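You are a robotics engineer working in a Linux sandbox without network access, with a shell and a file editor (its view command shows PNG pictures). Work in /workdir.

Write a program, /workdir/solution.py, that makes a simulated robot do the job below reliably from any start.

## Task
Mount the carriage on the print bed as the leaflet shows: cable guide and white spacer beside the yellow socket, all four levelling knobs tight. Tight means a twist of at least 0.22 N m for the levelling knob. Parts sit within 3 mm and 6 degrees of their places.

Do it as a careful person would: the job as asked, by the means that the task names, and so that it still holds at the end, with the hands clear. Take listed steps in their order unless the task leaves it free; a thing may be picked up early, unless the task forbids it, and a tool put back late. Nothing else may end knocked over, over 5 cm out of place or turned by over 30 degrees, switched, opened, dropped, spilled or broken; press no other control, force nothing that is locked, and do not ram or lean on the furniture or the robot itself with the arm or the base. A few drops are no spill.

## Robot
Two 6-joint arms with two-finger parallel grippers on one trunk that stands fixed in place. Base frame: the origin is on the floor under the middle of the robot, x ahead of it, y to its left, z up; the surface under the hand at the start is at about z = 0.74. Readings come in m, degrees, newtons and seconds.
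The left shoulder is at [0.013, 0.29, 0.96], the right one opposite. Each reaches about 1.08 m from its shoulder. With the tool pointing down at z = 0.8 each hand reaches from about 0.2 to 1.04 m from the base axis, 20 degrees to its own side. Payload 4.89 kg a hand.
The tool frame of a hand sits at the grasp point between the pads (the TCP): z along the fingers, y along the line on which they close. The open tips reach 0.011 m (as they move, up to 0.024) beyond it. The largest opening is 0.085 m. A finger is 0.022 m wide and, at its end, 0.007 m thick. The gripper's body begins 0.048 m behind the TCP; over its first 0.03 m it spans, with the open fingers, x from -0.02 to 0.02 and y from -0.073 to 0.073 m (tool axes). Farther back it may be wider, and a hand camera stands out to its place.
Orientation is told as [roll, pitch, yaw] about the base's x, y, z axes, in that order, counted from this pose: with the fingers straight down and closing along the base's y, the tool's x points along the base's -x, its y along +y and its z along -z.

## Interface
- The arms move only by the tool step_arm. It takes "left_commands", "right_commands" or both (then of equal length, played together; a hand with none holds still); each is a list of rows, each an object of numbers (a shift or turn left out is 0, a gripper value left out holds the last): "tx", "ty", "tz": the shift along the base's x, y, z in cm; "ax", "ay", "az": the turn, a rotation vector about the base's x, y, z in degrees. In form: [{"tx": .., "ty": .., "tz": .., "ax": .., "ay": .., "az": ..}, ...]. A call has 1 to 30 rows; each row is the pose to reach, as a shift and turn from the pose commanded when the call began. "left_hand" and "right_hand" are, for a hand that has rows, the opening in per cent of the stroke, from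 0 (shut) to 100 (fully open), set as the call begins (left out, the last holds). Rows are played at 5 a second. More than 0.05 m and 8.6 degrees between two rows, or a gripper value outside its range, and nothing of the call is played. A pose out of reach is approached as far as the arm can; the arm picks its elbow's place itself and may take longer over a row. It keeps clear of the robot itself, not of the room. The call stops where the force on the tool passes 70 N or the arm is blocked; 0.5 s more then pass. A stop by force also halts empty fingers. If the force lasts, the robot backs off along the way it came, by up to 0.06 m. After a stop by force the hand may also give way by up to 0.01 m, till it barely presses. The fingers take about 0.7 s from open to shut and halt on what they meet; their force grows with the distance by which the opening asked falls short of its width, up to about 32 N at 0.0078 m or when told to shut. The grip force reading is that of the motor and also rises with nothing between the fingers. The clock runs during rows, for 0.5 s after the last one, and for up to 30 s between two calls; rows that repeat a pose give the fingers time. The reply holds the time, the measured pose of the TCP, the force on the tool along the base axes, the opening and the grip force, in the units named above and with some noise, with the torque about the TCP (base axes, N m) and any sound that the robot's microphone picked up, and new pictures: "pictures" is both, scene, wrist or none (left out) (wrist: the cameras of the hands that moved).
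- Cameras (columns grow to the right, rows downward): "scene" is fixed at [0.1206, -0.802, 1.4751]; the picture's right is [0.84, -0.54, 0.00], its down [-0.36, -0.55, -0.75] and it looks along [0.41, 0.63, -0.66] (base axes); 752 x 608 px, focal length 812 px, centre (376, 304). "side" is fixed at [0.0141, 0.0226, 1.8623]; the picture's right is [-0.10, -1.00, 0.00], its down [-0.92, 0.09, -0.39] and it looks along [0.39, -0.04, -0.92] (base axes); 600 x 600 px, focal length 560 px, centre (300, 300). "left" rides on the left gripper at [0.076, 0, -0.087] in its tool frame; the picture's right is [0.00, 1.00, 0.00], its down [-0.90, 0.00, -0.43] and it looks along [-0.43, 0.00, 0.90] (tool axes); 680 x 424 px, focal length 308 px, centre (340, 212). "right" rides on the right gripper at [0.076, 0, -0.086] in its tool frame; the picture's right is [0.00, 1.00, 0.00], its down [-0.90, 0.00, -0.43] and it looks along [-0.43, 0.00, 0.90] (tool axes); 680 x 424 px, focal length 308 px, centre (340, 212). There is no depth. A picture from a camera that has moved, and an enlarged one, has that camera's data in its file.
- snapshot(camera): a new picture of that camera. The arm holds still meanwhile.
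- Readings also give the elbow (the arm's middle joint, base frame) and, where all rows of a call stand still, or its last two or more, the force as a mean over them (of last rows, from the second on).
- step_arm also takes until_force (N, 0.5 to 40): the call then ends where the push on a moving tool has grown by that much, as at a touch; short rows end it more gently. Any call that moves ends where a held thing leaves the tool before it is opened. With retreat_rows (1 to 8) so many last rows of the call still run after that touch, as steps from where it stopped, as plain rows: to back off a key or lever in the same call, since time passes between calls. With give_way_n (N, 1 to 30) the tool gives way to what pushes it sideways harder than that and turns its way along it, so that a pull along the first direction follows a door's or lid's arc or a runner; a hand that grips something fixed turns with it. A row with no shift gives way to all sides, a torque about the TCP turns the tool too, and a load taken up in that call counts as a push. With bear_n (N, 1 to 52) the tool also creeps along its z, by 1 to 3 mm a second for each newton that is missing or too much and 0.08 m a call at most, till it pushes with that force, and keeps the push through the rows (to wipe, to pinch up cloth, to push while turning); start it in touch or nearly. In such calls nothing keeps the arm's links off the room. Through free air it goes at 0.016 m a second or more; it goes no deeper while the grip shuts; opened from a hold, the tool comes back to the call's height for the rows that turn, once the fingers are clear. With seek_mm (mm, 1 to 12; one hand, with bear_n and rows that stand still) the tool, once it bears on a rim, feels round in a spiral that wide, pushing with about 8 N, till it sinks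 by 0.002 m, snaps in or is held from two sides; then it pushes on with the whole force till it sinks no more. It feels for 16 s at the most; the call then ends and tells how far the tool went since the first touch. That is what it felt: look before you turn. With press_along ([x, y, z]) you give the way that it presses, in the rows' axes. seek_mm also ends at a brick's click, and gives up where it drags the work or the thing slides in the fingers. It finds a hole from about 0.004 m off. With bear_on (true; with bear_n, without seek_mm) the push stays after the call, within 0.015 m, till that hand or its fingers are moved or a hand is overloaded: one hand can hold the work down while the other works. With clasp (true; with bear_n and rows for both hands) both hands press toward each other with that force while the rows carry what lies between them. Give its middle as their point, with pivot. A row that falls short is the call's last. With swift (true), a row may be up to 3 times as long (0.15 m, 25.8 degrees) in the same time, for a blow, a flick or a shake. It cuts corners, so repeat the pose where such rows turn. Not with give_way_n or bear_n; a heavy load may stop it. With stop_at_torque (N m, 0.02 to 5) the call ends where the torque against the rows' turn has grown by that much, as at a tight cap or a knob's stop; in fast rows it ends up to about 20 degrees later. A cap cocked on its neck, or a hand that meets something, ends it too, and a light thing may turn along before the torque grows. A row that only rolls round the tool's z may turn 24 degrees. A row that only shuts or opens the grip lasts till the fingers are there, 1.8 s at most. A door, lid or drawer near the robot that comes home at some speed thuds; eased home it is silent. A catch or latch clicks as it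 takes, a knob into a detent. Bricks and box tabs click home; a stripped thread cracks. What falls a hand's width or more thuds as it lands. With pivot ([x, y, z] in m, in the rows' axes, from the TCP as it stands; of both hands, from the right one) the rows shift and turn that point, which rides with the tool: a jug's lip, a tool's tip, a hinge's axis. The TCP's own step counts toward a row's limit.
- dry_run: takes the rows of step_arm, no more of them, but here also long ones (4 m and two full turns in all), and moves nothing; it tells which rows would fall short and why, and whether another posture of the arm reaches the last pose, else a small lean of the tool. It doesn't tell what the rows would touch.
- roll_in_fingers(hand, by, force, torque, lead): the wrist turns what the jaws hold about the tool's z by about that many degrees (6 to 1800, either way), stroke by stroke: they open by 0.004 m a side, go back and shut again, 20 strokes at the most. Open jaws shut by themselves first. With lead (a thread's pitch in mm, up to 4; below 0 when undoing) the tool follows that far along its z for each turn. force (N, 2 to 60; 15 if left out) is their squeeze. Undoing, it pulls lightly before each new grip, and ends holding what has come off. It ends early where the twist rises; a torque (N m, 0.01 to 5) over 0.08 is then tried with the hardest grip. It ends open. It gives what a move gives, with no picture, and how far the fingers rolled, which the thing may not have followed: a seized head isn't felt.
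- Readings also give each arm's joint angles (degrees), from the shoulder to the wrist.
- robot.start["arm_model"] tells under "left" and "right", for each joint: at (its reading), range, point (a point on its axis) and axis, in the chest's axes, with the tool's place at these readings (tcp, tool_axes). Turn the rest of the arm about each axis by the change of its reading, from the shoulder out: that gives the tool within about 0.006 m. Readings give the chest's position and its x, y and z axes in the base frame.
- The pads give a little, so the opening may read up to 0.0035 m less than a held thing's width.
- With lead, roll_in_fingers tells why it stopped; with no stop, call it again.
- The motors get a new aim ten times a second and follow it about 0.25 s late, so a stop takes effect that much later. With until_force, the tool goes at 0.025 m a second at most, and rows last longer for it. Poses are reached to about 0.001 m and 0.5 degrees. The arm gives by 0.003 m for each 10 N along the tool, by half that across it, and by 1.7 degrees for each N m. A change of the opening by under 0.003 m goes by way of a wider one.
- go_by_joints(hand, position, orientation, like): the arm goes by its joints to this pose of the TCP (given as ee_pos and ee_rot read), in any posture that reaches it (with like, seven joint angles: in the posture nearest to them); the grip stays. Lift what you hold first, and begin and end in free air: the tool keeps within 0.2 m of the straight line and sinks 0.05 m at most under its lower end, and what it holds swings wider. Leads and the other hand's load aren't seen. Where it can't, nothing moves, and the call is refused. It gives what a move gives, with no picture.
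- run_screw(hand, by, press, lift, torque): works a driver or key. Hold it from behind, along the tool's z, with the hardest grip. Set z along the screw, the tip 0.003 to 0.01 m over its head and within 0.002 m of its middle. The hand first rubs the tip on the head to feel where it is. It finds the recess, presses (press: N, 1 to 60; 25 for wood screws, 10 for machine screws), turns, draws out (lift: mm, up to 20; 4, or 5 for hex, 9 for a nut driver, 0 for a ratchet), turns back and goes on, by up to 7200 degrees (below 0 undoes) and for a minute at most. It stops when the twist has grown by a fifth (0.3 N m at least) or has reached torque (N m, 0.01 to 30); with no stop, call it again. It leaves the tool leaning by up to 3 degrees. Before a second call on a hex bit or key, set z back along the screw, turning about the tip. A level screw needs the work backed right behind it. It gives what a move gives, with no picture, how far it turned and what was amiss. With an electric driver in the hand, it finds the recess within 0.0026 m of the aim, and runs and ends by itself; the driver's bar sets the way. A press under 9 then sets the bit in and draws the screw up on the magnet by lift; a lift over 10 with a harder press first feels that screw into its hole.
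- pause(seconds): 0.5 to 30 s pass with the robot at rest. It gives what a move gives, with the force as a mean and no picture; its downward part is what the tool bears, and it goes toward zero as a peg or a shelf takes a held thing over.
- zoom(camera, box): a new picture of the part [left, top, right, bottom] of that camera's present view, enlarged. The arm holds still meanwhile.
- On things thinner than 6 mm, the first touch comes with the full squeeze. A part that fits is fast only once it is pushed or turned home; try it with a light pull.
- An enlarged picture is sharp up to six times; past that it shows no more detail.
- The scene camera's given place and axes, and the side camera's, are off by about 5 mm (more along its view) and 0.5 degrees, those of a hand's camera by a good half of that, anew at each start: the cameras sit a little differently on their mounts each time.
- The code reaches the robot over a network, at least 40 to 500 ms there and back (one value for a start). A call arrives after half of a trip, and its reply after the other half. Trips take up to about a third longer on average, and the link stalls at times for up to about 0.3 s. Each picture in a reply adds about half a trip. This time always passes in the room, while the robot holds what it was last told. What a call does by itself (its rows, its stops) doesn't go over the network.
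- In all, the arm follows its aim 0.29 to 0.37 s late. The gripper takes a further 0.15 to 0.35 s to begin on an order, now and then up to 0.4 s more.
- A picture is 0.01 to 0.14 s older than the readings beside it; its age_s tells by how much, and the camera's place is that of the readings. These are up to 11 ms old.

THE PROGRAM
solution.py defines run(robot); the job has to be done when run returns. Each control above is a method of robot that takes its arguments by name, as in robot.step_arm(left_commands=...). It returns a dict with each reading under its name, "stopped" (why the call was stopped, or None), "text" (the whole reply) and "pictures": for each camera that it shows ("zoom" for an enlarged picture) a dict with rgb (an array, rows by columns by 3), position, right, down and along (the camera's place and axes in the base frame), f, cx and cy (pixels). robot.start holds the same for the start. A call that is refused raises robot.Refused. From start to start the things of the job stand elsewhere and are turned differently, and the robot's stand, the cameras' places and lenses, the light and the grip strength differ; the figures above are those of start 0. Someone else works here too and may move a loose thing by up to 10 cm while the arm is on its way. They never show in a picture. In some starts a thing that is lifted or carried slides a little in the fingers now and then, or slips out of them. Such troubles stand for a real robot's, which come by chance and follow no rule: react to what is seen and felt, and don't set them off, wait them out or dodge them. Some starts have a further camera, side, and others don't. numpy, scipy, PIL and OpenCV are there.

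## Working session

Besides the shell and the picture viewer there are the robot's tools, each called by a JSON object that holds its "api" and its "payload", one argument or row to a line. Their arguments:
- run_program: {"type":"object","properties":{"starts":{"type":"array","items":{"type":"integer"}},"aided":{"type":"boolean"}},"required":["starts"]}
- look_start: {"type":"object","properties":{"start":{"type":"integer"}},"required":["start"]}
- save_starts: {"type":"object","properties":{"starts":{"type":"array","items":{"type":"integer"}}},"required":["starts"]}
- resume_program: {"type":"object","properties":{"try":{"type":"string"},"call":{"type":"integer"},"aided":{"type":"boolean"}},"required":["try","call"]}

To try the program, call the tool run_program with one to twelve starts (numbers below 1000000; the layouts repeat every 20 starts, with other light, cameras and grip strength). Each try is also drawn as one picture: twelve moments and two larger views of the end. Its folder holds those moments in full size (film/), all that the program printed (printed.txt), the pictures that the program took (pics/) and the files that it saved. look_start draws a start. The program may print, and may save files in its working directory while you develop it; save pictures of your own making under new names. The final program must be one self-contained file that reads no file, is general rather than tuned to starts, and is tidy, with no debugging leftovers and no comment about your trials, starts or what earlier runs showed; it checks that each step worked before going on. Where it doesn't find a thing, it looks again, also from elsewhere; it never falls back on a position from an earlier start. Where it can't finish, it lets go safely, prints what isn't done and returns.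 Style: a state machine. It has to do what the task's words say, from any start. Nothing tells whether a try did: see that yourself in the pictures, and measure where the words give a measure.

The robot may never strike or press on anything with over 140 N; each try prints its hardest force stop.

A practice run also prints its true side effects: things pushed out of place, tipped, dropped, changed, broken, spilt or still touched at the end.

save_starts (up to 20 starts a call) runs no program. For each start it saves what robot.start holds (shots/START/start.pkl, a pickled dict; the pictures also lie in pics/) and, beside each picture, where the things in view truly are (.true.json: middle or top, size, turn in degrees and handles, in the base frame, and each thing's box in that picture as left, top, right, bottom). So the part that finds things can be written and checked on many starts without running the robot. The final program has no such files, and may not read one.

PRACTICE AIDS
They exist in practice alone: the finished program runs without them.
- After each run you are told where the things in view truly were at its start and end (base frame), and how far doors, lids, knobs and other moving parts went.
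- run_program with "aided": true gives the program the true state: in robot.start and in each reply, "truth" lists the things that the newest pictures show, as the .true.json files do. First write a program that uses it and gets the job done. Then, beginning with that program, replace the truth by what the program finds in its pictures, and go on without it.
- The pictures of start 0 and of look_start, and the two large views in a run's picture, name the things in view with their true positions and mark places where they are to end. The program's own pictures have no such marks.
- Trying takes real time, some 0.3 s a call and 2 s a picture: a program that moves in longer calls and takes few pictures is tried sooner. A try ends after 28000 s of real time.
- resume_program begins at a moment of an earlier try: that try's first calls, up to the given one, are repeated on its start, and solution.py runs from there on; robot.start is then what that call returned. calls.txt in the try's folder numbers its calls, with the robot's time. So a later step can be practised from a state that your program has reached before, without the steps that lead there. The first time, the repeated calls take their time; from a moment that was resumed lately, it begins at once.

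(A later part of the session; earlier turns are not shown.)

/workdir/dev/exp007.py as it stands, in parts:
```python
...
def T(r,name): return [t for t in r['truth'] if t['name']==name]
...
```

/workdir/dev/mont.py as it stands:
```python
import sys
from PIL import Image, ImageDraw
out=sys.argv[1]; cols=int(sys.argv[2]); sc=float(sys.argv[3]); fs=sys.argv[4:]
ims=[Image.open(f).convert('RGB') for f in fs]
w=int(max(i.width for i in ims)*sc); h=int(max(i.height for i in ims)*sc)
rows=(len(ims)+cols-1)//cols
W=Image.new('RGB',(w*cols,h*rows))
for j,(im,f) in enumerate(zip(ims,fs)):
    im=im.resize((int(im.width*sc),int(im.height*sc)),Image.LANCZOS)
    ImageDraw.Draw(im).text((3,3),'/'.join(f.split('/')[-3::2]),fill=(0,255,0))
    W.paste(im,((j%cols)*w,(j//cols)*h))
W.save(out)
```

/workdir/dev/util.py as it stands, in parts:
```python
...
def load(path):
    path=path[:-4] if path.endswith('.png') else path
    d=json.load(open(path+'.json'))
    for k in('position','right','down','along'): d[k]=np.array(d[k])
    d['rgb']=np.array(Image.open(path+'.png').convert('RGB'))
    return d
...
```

{"api": "run_program", "payload": {
  "starts": [4]
}}

```text
start 4: the program ran to its end; ended at 44 s after 84 calls; force stops 0; side effects: none; picture: runs/011_start4/film.png
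truly, at the start (base frame, m): heated print bed middle [0.411, -0.06, 0.761], turned -89.0 degrees; cable guide middle [0.441, -0.526, 0.747], turned -84.0 degrees; short spacer middle [0.328, -0.532, 0.747], turned 75.0 degrees; tall spacer middle [0.508, -0.225, 0.749], turned -135.0 degrees; tall spacer middle [0.507, -0.357, 0.749], turned 107.0 degrees; tall spacer middle [0.235, -0.402, 0.749], turned -142.0 degrees; bed carriage middle [0.342, 0.25, 0.755], turned -94.0 degrees; levelling knob middle [0.306, -0.247, 0.751], turned -117.0 degrees; levelling knob middle [0.275, -0.314, 0.751], turned 90.0 degrees; levelling knob middle [0.378, -0.235, 0.751], turned 21.0 degrees; levelling knob middle [0.362, -0.349, 0.751], turned 76.0 degrees; print bed leaflet middle [0.66, 0.055, 0.873], turned -88.0 degrees; print bed fittings tray middle [0.371, -0.337, 0.746], turned -90.0 degrees
truly, at the end (base frame, m): heated print bed middle [0.411, -0.06, 0.761], turned -89.0 degrees; cable guide middle [0.441, -0.526, 0.747], turned -84.0 degrees; short spacer middle [0.328, -0.532, 0.747], turned 75.0 degrees; tall spacer middle [0.508, -0.225, 0.749], turned -135.0 degrees; tall spacer middle [0.507, -0.357, 0.749], turned 107.0 degrees; tall spacer middle [0.235, -0.402, 0.749], turned -142.0 degrees; bed carriage middle [0.342, 0.25, 0.755], turned -94.0 degrees; levelling knob middle [0.306, -0.247, 0.751], turned -117.0 degrees; levelling knob middle [0.275, -0.314, 0.751], turned 90.0 degrees; levelling knob middle [0.378, -0.235, 0.751], turned 21.0 degrees; levelling knob middle [0.362, -0.349, 0.751], turned 76.0 degrees; print bed fittings tray middle [0.371, -0.337, 0.746], turned -90.0 degrees; print bed parts tray middle [0.342, 0.25, 0.746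], turned -94.0 degrees
25, 0.15, 0.768) 0 20 | every row is in reach 
right (0.25, 0.15, 0.768) -90 0 | every row is in reach 
right (0.25, 0.15, 0.768) 90 0 | every row is in reach 
right (0.25, 0.25, 0.768) 0 0 | every row is in reach 
right (0.25, 0.25, 0.768) 0 10 | every row is in reach 
right (0.25, 0.25, 0.768) 0 20 | every row is in reach 
right (0.25, 0.25, 0.768) -90 0 | every row is in reach 
right (0.25, 0.25, 0.768) 90 0 | every row is in reach 
right (0.73, 0.18, 0.77) 0 0 | every row is in reach 
right (0.73, 0.18, 0.85) 0 0 | every row is in reach 
right (0.73, 0.18, 0.95) 0 0 | right hand would fall short: row 1 (row 1: joint 3 at its end (1 is at the shoulder); short by 0.008 m and 0.0 degrees; no clear posture reaches the last pose from here; it does with the tool turned by [11.0, -11.0, 0.0] degrees about the base axes) 
right (0.76, 0.2, 0.8) 0 0 | right hand would fall short: row 1 (row 1: joint 3 at its end (1 is at the shoulder); short by 0.014 m and 0.0 degrees; no clear posture reaches the last pose from here; it does with the tool turned by [30.0, 0.0, 0.0] degrees about the base axes) 
right (0.78, 0.22, 0.8) 0 0 | right hand would fall short: row 1 (row 1: joint 3 at its end (1 is at the shoulder); short by 0.042 m and 0.0 degrees; no clear posture reaches the last pose from here; it does with the tool turned by [21.0, -21.0, 0.0] degrees about the base axes) 
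right (0.8, 0.24, 0.8) 0 0 | right hand would fall short: row 1 (row 1: joint 3 at its end (1 is at the shoulder); short by 0.074 m and 0.0 degrees; no clear posture reaches the last pose from here) 
   >> ["right hand out of reach, approached as far as the arm can: row 3 (row 3: the arm would meet the robot's body; short by 0.016 m and 0.0 degrees)"]
(39.3, [0.2739, -0.4023, 0.8572], [0.0, -0.2, 0.0], [0.6, 0.9, -0.3], [0.0, 0.0, 0.02], 0.0851, 0.0) [-34.0, -41.6, 0.0, 158.7, 117.3, 89.9, -34.0]
   >> ["right hand out of reach, approached as far as the arm can: row 1 (row 1: the arm would meet the robot's body; short by 0.038 m and 0.0 degrees)"]
(40.5, [0.2741, -0.4024, 0.8573], [0.0, -0.1, 0.0], [0.0, -0.1, 0.5], [0.04, 0.02, -0.01], 0.0851, 0.0) [-33.9, -41.4, 0.0, 158.6, 117.3, 90.0, -33.9]
   >> ["right hand out of reach, approached as far as the arm can: row 1 (row 1: the arm would meet the robot's body; short by 0.035 m and 0.0 degrees)"]
(42.4, [0.2741, -0.4024, 0.8573], [0.0, -0.1, 0.0], [0.6, 1.3, -0.3], [-0.01, 0.0, 0.03], 0.0851, 0.0) [-33.9, -41.4, 0.0, 158.6, 117.3, 90.0, -33.9]
```

```bash
cd /workdir; cat runs/011_start4/printed.txt | cut -c1-420
```

```text
right (0.235, -0.402, 0.768) 0 0 | right hand would fall short: row 1 (row 1: the arm would meet the robot's body; short by 0.091 m and 0.0 degrees; no clear posture reaches the last pose from here; it does with the tool turned by [-15.0, 0.0, 0.0] degrees about the base axes) {'stopped': None, 'right hand would fall short': "row 1 (row 1: the arm would meet the robot's body; short by 0.091 m and 0.0 degrees; no clea
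right (0.235, -0.402, 0.768) 0 10 | right hand would fall short: row 1 (row 1: the arm would meet the robot's body; short by 0.067 m and 4.0 degrees; another posture of the arm reaches the last pose) {'stopped': None, 'right hand would fall short': "row 1 (row 1: the arm would meet the robot's body; short by 0.067 m and 4.0 degrees; another posture of the arm reaches the last pose)", 'pictures': {}}
right (0.235, -0.402, 0.768) 0 20 | right hand would fall short: row 1 (row 1: the arm would meet the robot's body; short by 0.019 m and 2.0 degrees; no clear posture reaches the last pose from here; it does with the tool turned by [-10.0, 11.0, 4.0] degrees about the base axes) {'stopped': None, 'right hand would fall short': "row 1 (row 1: the arm would meet the robot's body; short by 0.019 m and 2.0 degrees; no cl
right (0.235, -0.402, 0.768) -90 0 | right hand would fall short: row 1 (row 1: the arm would meet the robot's body; short by 0.092 m and 48.0 degrees; no clear posture reaches the last pose from here; it does with the tool turned by [-15.0, 0.0, 0.0] degrees about the base axes) {'stopped': None, 'right hand would fall short': "row 1 (row 1: the arm would meet the robot's body; short by 0.092 m and 48.0 degrees; no 
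right (0.235, -0.402, 0.768) 90 0 | right hand would fall short: row 1 (row 1: the arm would meet the robot's body; short by 0.092 m and 47.0 degrees; no clear posture reaches the last pose from here; it does with the tool turned by [-15.0, 0.0, 0.0] degrees about the base axes) {'stopped': None, 'right hand would fall short': "row 1 (row 1: the arm would meet the robot's body; short by 0.092 m and 47.0 degrees; no c
right (0.235, -0.402, 0.82) 0 0 | right hand would fall short: row 1 (row 1: the arm would meet the robot's body; short by 0.055 m and 0.0 degrees; no clear posture reaches the last pose from here; it does with the tool turned by [-15.0, 0.0, 0.0] degrees about the base axes) 
right (0.235, -0.402, 0.82) 0 10 | right hand would fall short: row 1 (row 1: the arm would meet the robot's body; short by 0.024 m and 2.0 degrees; no clear posture reaches the last pose from here; it does with the tool turned by [-10.0, 11.0, 2.0] degrees about the base axes) 
right (0.235, -0.402, 0.82) 0 20 | every row is in reach 
right (0.235, -0.402, 0.82) -90 0 | right hand would fall short: row 1 (row 1: the arm would meet the robot's body; short by 0.062 m and 40.0 degrees; no clear posture reaches the last pose from here; it does with the tool turned by [0.0, 15.0, 0.0] degrees about the base axes) 
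right (0.235, -0.402, 0.82) 90 0 | right hand would fall short: row 1 (row 1: the arm would meet the robot's body; short by 0.056 m and 36.0 degrees; no clear posture reaches the last pose from here; it does with the tool turned by [-15.0, 0.0, 0.0] degrees about the base axes) 
right (0.235, -0.402, 0.88) 0 0 | right hand would fall short: row 1 (row 1: the arm would meet the robot's body; short by 0.028 m and 0.0 degrees; no clear posture reaches the last pose from here; it does with the tool turned by [-11.0, 11.0, 0.0] degrees about the base axes) 
right (0.235, -0.402, 0.88) 0 10 | every row is in reach 
right (0.235, -0.402, 0.88) 0 20 | every row is in reach 
right (0.235, -0.402, 0.88) -90 0 | right hand would fall short: row 1 (row 1: the arm would meet the robot's body; short by 0.041 m and 32.0 degrees; no clear posture reaches the last pose from here; it does with the tool turned by [0.0, 15.0, 0.0] degrees about the base axes) 
right (0.235, -0.402, 0.88) 90 0 | right hand would fall short: row 1 (row 1: the arm would meet the robot's body; short by 0.034 m and 26.0 degrees; no clear posture reaches the last pose from here; it does with the tool turned by [-11.0, 11.0, 0.0] degrees about the base axes) 
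right (0.249, -0.424, 0.768) 0 0 | right hand would fall short: row 1 (row 1: the arm would meet the robot's body; short by 0.085 m and 0.0 degrees; another posture of the arm reaches the last pose) 
right (0.249, -0.424, 0.768) 0 10 | right hand would fall short: row 1 (row 1: the arm would meet the robot's body; short by 0.057 m and 4.0 degrees; another posture of the arm reaches the last pose) 
right (0.249, -0.424, 0.768) 0 20 | every row is in reach 
right (0.249, -0.424, 0.768) -90 0 | right hand would fall short: row 1 (row 1: the arm would meet the robot's body; short by 0.084 m and 45.0 degrees; another posture of the arm reaches the last pose) 
right (0.249, -0.424, 0.768) 90 0 | right hand would fall short: row 1 (row 1: the arm would meet the robot's body; short by 0.084 m and 45.0 degrees; another posture of the arm reaches the last pose) 
right (0.218, -0.285, 0.768) 0 0 | right hand would fall short: row 1 (row 1: the arm would meet the robot's body; short by 0.113 m and 0.0 degrees; no clear posture reaches the last pose from here; it does with the tool turned by [-11.0, -11.0, 0.0] degrees about the base axes) 
right (0.218, -0.285, 0.768) 0 10 | right hand would fall short: row 1 (row 1: the arm would meet the robot's body; short by 0.073 m and 3.0 degrees; no clear posture reaches the last pose from here; it does with the tool turned by [-15.0, 0.0, 3.0] degrees about the base axes) 
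right (0.218, -0.285, 0.768) 0 20 | every row is in reach 
right (0.218, -0.285, 0.768) -90 0 | right hand would fall short: row 1 (row 1: the arm would meet the robot's body; short by 0.113 m and 47.0 degrees; no clear posture reaches the last pose from here; it does with the tool turned by [0.0, 30.0, 0.0] degrees about the base axes) 
right (0.218, -0.285, 0.768) 90 0 | right hand would fall short: row 1 (row 1: the arm would meet the robot's body; short by 0.112 m and 46.0 degrees; no clear posture reaches the last pose from here; it does with the tool turned by [-21.0, 21.0, 0.0] degrees about the base axes) 
right (0.218, -0.285, 0.85) 0 0 | right hand would fall short: row 1 (row 1: the arm would meet the robot's body; short by 0.069 m and 0.0 degrees; no clear posture reaches the last pose from here; it does with the tool turned by [-15.0, 0.0, 0.0] degrees about the base axes) 
right (0.218, -0.285, 0.85) 0 10 | right hand would fall short: row 1 (row 1: the arm would meet the robot's body; short by 0.02 m and 1.0 degrees; no clear posture reaches the last pose from here; it does with the tool turned by [-15.0, 0.0, 3.0] degrees about the base axes) 
right (0.218, -0.285, 0.85) 0 20 | every row is in reach 
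right (0.218, -0.285, 0.85) -90 0 | right hand would fall short: row 1 (row 1: the arm would meet the robot's body; short by 0.029 m and 14.0 degrees; no clear posture reaches the last pose from here; it does with the tool turned by [0.0, 15.0, 0.0] degrees about the base axes) 
right (0.218, -0.285, 0.85) 90 0 | right hand would fall short: row 1 (row 1: the arm would meet the robot's body; short by 0.028 m and 14.0 degrees; no clear posture reaches the last pose from here; it does with the tool turned by [-15.0, 0.0, 0.0] degrees about the base axes) 
right (0.285, -0.36, 0.768) 0 0 | right hand would fall short: row 1 (row 1: the arm would meet the robot's body; short by 0.058 m and 0.0 degrees; another posture of the arm reaches the last pose) 
right (0.285, -0.36, 0.768) 0 10 | every row is in reach 
right (0.285, -0.36, 0.768) 0 20 | every row is in reach 
right (0.285, -0.36, 0.768) -90 0 | right hand would fall short: row 1 (row 1: the arm would meet the robot's body; short by 0.057 m and 35.0 degrees; another posture of the arm reaches the last pose) 
right (0.285, -0.36, 0.768) 90 0 | right hand would fall short: row 1 (row 1: the arm would meet the robot's body; short by 0.057 m and 35.0 degrees; another posture of the arm reaches the last pose) 
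right (0.275, -0.314, 0.768) 0 0 | right hand would fall short: row 1 (row 1: the arm would meet the robot's body; short by 0.064 m and 0.0 degrees; another posture of the arm reaches the last pose) 
right (0.275, -0.314, 0.768) 0 10 | every row is in reach 
right (0.275, -0.314, 0.768) 0 20 | every row is in reach 
right (0.275, -0.314, 0.768) -90 0 | right hand would fall short: row 1 (row 1: the arm would meet the robot's body; short by 0.066 m and 35.0 degrees; another posture of the arm reaches the last pose) 
right (0.275, -0.314, 0.768) 90 0 | right hand would fall short: row 1 (row 1: the arm would meet the robot's body; short by 0.065 m and 34.0 degrees; another posture of the arm reaches the last pose) 
right (0.22, -0.42, 0.768) 0 0 | right hand would fall short: row 1 (row 1: the arm would meet the robot's body; short by 0.103 m and 0.0 degrees; no clear posture reaches the last pose from here; it does with the tool turned by [-11.0, 11.0, 0.0] degrees about the base axes) 
right (0.22, -0.42, 0.768) 0 10 | right hand would fall short: row 1 (row 1: the arm would meet the robot's body; short by 0.081 m and 5.0 degrees; another posture of the arm reaches the last pose) 
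right (0.22, -0.42, 0.768) 0 20 | right hand would fall short: row 1 (row 1: the arm would meet the robot's body; short by 0.043 m and 5.0 degrees; no clear posture reaches the last pose from here; it does with the tool turned by [-10.0, 11.0, 4.0] degrees about the base axes) 
right (0.22, -0.42, 0.768) -90 0 | right hand would fall short: row 1 (row 1: the arm would meet the robot's body; short by 0.104 m and 51.0 degrees; no clear posture reaches the last pose from here; it does with the tool turned by [0.0, 30.0, 0.0] degrees about the base axes) 
right (0.22, -0.42, 0.768) 90 0 | right hand would fall short: row 1 (row 1: the arm would meet the robot's body; short by 0.103 m and 50.0 degrees; no clear posture reaches the last pose from here; it does with the tool turned by [0.0, 30.0, 0.0] degrees about the base axes) 
right (0.2, -0.2, 0.768) 0 0 | right hand would fall short: row 1 (row 1: the arm would meet the robot's body; short by 0.128 m and 0.0 degrees; no clear posture reaches the last pose from here; it does with the tool turned by [-15.0, 0.0, 0.0] degrees about the base axes) 
right (0.2, -0.2, 0.768) 0 10 | every row is in reach 
right (0.2, -0.2, 0.768) 0 20 | every row is in reach 
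right (0.2, -0.2, 0.768) -90 0 | right hand would fall short: row 1 (row 1: the arm would meet the robot's body; short by 0.132 m and 42.0 degrees; no clear posture reaches the last pose from here) 
right (0.2, -0.2, 0.768) 90 0 | right hand would fall short: row 1 (row 1: the arm would meet the robot's body; short by 0.131 m and 42.0 degrees; no clear posture reaches the last pose from here) 
right (0.2, 0, 0.768) 0 0 | every row is in reach 
right (0.2, 0, 0.768) 0 10 | every row is in reach 
right (0.2, 0, 0.768) 0 20 | every row is in reach 
right (0.2, 0, 0.768) -90 0 | right hand would fall short: row 1 (row 1: the arm would meet the robot's body; short by 0.058 m and 12.0 degrees; no clear posture reaches the last pose from here) 
right (0.2, 0, 0.768) 90 0 | right hand would fall short: row 1 (row 1: the arm would meet the robot's body; short by 0.058 m and 12.0 degrees; no clear posture reaches the last pose from here) 
right (0.2, 0.15, 0.768) 0 0 | every row is in reach 
right (0.2, 0.15, 0.768) 0 10 | every row is in reach 
right (0.2, 0.15, 0.768) 0 20 | every row is in reach 
right (0.2, 0.15, 0.768) -90 0 | right hand would fall short: row 1 (row 1: the arm would meet the robot's body; short by 0.076 m and 12.0 degrees; no clear posture reaches the last pose from here) 
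right (0.2, 0.15, 0.768) 90 0 | right hand would fall short: row 1 (row 1: the arm would meet the robot's body; short by 0.076 m and 12.0 degrees; no clear posture reaches the last pose from here) 
right (0.25, 0.15, 0.768) 0 0 | every row is in reach 
right (0.25, 0.15, 0.768) 0 10 | every row is in reach 
right (0.25, 0.15, 0.768) 0 20 | every row is in reach 
right (0.25, 0.15, 0.768) -90 0 | every row is in reach 
right (0.25, 0.15, 0.768) 90 0 | every row is in reach 
right (0.25, 0.25, 0.768) 0 0 | every row is in reach 
right (0.25, 0.25, 0.768) 0 10 | every row is in reach 
right (0.25, 0.25, 0.768) 0 20 | every row is in reach 
right (0.25, 0.25, 0.768) -90 0 | every row is in reach 
right (0.25, 0.25, 0.768) 90 0 | every row is in reach 
right (0.73, 0.18, 0.77) 0 0 | every row is in reach 
right (0.73, 0.18, 0.85) 0 0 | every row is in reach 
right (0.73, 0.18, 0.95) 0 0 | right hand would fall short: row 1 (row 1: joint 3 at its end (1 is at the shoulder); short by 0.008 m and 0.0 degrees; no clear posture reaches the last pose from here; it does with the tool turned by [11.0, -11.0, 0.0] degrees about the base axes) 
right (0.76, 0.2, 0.8) 0 0 | right hand would fall short: row 1 (row 1: joint 3 at its end (1 is at the shoulder); short by 0.014 m and 0.0 degrees; no clear posture reaches the last pose from here; it does with the tool turned by [30.0, 0.0, 0.0] degrees about the base axes) 
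right (0.78, 0.22, 0.8) 0 0 | right hand would fall short: row 1 (row 1: joint 3 at its end (1 is at the shoulder); short by 0.042 m and 0.0 degrees; no clear posture reaches the last pose from here; it does with the tool turned by [21.0, -21.0, 0.0] degrees about the base axes) 
right (0.8, 0.24, 0.8) 0 0 | right hand would fall short: row 1 (row 1: joint 3 at its end (1 is at the shoulder); short by 0.074 m and 0.0 degrees; no clear posture reaches the last pose from here) 
   >> ["right hand out of reach, approached as far as the arm can: row 3 (row 3: the arm would meet the robot's body; short by 0.016 m and 0.0 degrees)"]
(39.3, [0.2739, -0.4023, 0.8572], [0.0, -0.2, 0.0], [0.6, 0.9, -0.3], [0.0, 0.0, 0.02], 0.0851, 0.0) [-34.0, -41.6, 0.0, 158.7, 117.3, 89.9, -34.0]
   >> ["right hand out of reach, approached as far as the arm can: row 1 (row 1: the arm would meet the robot's body; short by 0.038 m and 0.0 degrees)"]
(40.5, [0.2741, -0.4024, 0.8573], [0.0, -0.1, 0.0], [0.0, -0.1, 0.5], [0.04, 0.02, -0.01], 0.0851, 0.0) [-33.9, -41.4, 0.0, 158.6, 117.3, 90.0, -33.9]
   >> ["right hand out of reach, approached as far as the arm can: row 1 (row 1: the arm would meet the robot's body; short by 0.035 m and 0.0 degrees)"]
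(42.4, [0.2741, -0.4024, 0.8573], [0.0, -0.1, 0.0], [0.6, 1.3, -0.3], [-0.01, 0.0, 0.03], 0.0851, 0.0) [-33.9, -41.4, 0.0, 158.6, 117.3, 90.0, -33.9]
```

```bash
cd /workdir; ls runs/007_start0/pics/*.png | xargs -n1 basename | tr '\n' ' '; P=runs/007_start0/pics; Q=runs/007_start5/pics; python dev/mont.py /tmp/m.png 3 0.75 $P/045_zoom.png $P/047_zoom.png $P/055_zoom.png $Q/047_zoom.png $Q/055_zoom.png $Q/062_zoom.png $P/066_zoom.png $P/074_zoom.png $Q/074_zoom.png 2>&1 | tail -1
```

```text
000_left.png 000_right.png 000_scene.png 000_side.png 004_zoom.png 006_zoom.png 009_zoom.png 011_zoom.png 014_zoom.png 016_zoom.png 019_zoom.png 051_zoom.png 053_zoom.png 061_right.png 062_zoom.png 069_zoom.png 072_zoom.png 074_zoom.png 082_right.png 083_zoom.png 090_zoom.png 093_zoom.png 095_zoom.png 102_right.png 103_zoom.png 110_zoom.png 113_zoom.png 115_zoom.png 122_right.png 123_zoom.png 130_zoom.png 132_zoom.png 135_zoom.png 142_right.png 143_zoom.png 149_zoom.png 152_right.png 156_zoom.png 159_zoom.png 161_zoom.png 163_zoom.png 165_zoom.png 168_zoom.png 170_zoom.png 172_zoom.png 174_zoom.png 179_left.png 181_left.png 184_left.png 185_zoom.png 190_left.png 193_left.png 197_right.png 199_zoom.png 201_zoom.png 208_right.png 209_zoom.png 213_zoom.png FileNotFoundError: [Errno 2] No such file or directory: 'runs/007_start0/pics/045_zoom.png'
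```

```bash
cd /workdir; ls runs/007_start5/pics/*.png | xargs -n1 basename | tr '\n' ' '; P=runs/007_start0/pics; Q=runs/007_start5/pics; python dev/mont.py /tmp/m.png 3 0.75 $P/053_zoom.png $P/062_zoom.png $P/069_zoom.png $Q/05[2-3]_zoom.png $Q/06[1-2]_zoom.png $Q/06[8-9]_zoom.png $P/074_zoom.png $P/083_zoom.png $Q/08[2-3]_zoom.png $P/090_zoom.png $P/209_zoom.png $P/185_zoom.png 2>&1 | tail -1
```

```text
000_left.png 000_right.png 000_scene.png 000_side.png 004_zoom.png 006_zoom.png 009_zoom.png 011_zoom.png 014_zoom.png 016_zoom.png 019_zoom.png 051_zoom.png 053_zoom.png 061_right.png 062_zoom.png 069_zoom.png 072_zoom.png 074_zoom.png 082_right.png 083_zoom.png 090_zoom.png 092_zoom.png 095_zoom.png 102_right.png 103_zoom.png 110_zoom.png 112_zoom.png 114_zoom.png 122_right.png 123_zoom.png 130_zoom.png 132_zoom.png 134_zoom.png 141_right.png 142_zoom.png 149_zoom.png 151_right.png 156_zoom.png 158_zoom.png 161_zoom.png 163_zoom.png 165_zoom.png 168_zoom.png 170_zoom.png 172_zoom.png 174_zoom.png 179_left.png 181_left.png 184_left.png 185_zoom.png 190_left.png 193_left.png 197_right.png 199_zoom.png 201_zoom.png 208_right.png 209_zoom.png 213_zoom.png 
```

View /tmp/m.png

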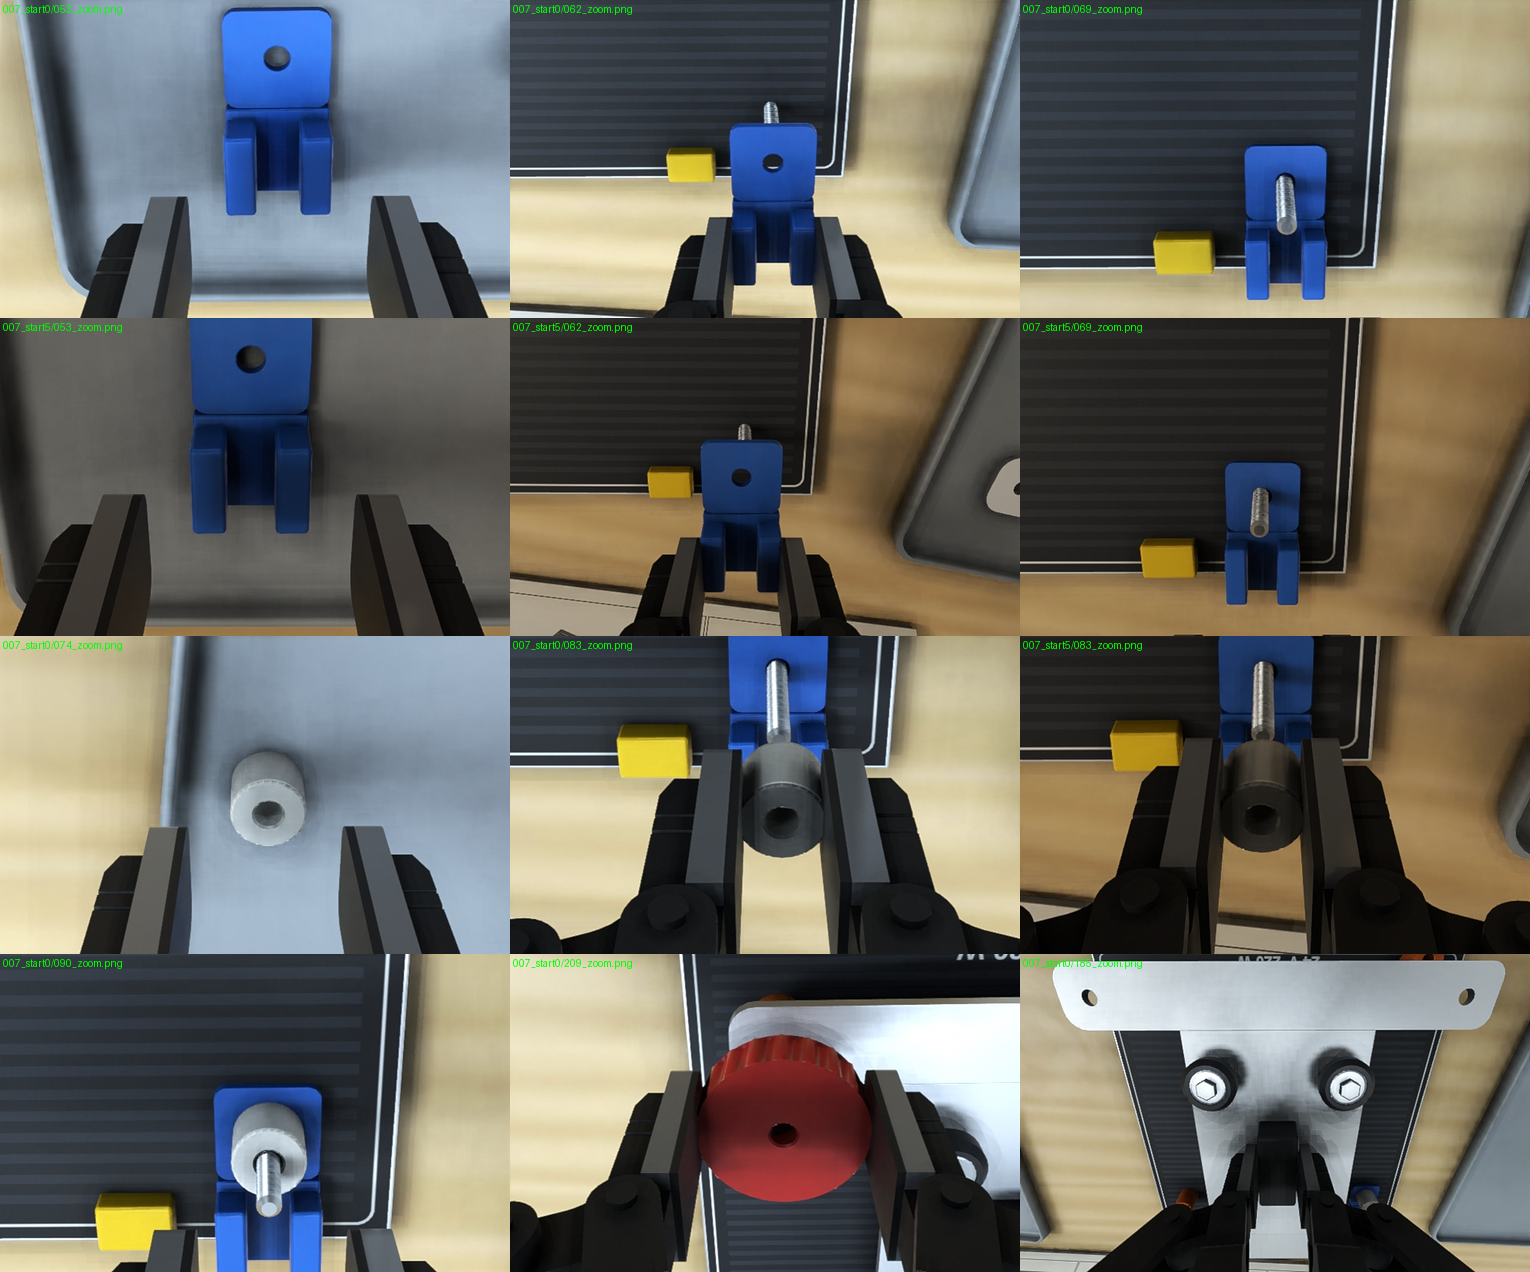

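```bash
cd /workdir; python - <<'EOF'
import pickle,numpy as np
from scipy.spatial.transform import Rotation as R
np.set_printoptions(precision=2,suppress=True,linewidth=200)
A=[]
for s in range(20):
    S=pickle.load(open(f'shots/{s}/start.pkl','rb'))
    o=[]
    for side in('left','right'):
        p=S['pictures'][side]
        H=R.from_euler('xyz',S[side+'_ee_rot'],degrees=True).as_matrix()
        C=np.column_stack([p[k] for k in('right','down','along')])
        t=H.T@(np.array(p['position'])-S[side+'_ee_pos'])*1e3
        M=H.T@C
        o+=[*t,*R.from_matrix(M@np.array([[0,1,0],[1,0,0],[0,0,-1.]]).T).as_euler('xyz',degrees=True),p['f']]
    print(s,np.array(o),p['position'],p['rgb'].shape); A.append(o)
print(np.mean(A,0),np.std(A,0))
EOF
```

```text
0 [-76.8   -0.1   86.5   -0.04 -25.44  -0.04 307.9  -76.1    0.1   86.2    0.01 -25.46  -0.09 307.9 ] [ 0.57 -0.46  1.15] (424, 680, 3)
1 [-76.3    0.    86.4    0.07 -25.49  -0.06 307.9  -76.5    0.2   87.2    0.08 -25.49  -0.07 307.9 ] [ 0.46 -0.32  1.14] (424, 680, 3)
2 [-76.1   -0.1   86.4    0.09 -25.48   0.13 307.9  -75.9   -0.2   87.1    0.09 -25.47   0.12 307.9 ] [ 0.47 -0.36  1.08] (424, 680, 3)
3 [-76.3   -0.1   86.5   -0.06 -25.48   0.04 307.9  -76.5    0.3   87.4   -0.05 -25.48   0.02 307.9 ] [ 0.46 -0.16  1.17] (424, 680, 3)
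4 [-76.4    0.1   86.4    0.12 -25.58  -0.1  307.9  -76.35  -0.2   87.53   0.05 -25.51  -0.09 307.9 ] [ 0.34 -0.63  1.13] (424, 680, 3)
5 [-76.4   -0.3   86.5   -0.07 -25.57   0.06 307.9  -76.     0.1   87.5   -0.04 -25.58  -0.01 307.9 ] [ 0.56 -0.46  1.11] (424, 680, 3)
6 [-76.3   -0.2   86.6   -0.01 -25.53   0.01 307.9  -76.3    0.4   87.2    0.   -25.53   0.01 307.9 ] [ 0.47 -0.39  1.07] (424, 680, 3)
7 [-76.4   -0.1   86.7   -0.03 -25.53   0.01 307.9  -76.     0.    87.1   -0.04 -25.56   0.02 307.9 ] [ 0.45 -0.21  1.17] (424, 680, 3)
8 [-76.4   -0.4   86.7   -0.01 -25.55   0.02 307.9  -76.    -0.1   87.4   -0.01 -25.52   0.01 307.9 ] [ 0.57 -0.32  1.15] (424, 680, 3)
9 [-76.5    0.2   86.1    0.08 -25.56   0.02 307.9  -76.1    0.    87.1    0.1  -25.56   0.03 307.9 ] [ 0.52 -0.27  1.09] (424, 680, 3)
10 [-76.3    0.1   86.4   -0.06 -25.45   0.11 307.9  -76.1   -0.6   87.4   -0.07 -25.44   0.11 307.9 ] [ 0.49 -0.36  1.15] (424, 680, 3)
11 [-76.1    0.    86.7    0.04 -25.46  -0.08 307.9  -76.3    0.    87.     0.06 -25.44  -0.09 307.9 ] [ 0.55 -0.36  1.09] (424, 680, 3)
12 [-76.4    0.1   86.6    0.04 -25.44  -0.06 307.9  -76.4   -0.1   87.3    0.04 -25.44  -0.06 307.9 ] [ 0.49 -0.32  1.13] (424, 680, 3)
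13 [-76.2    0.2   86.9   -0.1  -25.46   0.11 307.9  -76.25  -0.17  87.13  -0.06 -25.44   0.02 307.9 ] [ 0.38 -0.39  1.13] (424, 680, 3)
14 [-76.1   -0.4   86.7   -0.   -25.56   0.07 307.9  -76.5    0.3   87.1    0.05 -25.56   0.04 307.9 ] [ 0.41 -0.39  1.07] (424, 680, 3)
15 [-76.5    0.43  86.4   -0.03 -25.62  -0.1  307.9  -76.2   -0.2   87.4   -0.01 -25.6   -0.01 307.9 ] [ 0.47 -0.31  1.17] (424, 680, 3)
16 [-76.4    0.3   86.8   -0.05 -25.52   0.01 307.9  -75.7    0.1   86.7   -0.04 -25.5   -0.01 307.9 ] [ 0.63 -0.36  1.07] (424, 680, 3)
17 [-76.2    0.1   86.5    0.01 -25.49   0.   307.9  -76.5    0.    87.2    0.03 -25.48  -0.03 307.9 ] [ 0.44 -0.36  1.11] (424, 680, 3)
18 [-76.3   -0.4   86.6   -0.02 -25.44   0.03 307.9  -76.2    0.4   87.5    0.   -25.41   0.02 307.9 ] [ 0.43 -0.42  1.06] (424, 680, 3)
19 [-76.4    0.    86.7    0.03 -25.46   0.05 307.9  -76.5    0.1   87.2    0.07 -25.43   0.02 307.9 ] [ 0.4  -0.47  1.08] (424, 680, 3)
[-76.34  -0.03  86.56   0.   -25.5    0.01 307.9  -76.22   0.02  87.18   0.01 -25.49  -0.   307.9 ] [0.16 0.23 0.18 0.06 0.05 0.07 0.   0.23 0.23 0.3  0.05 0.05 0.06 0.  ]
```

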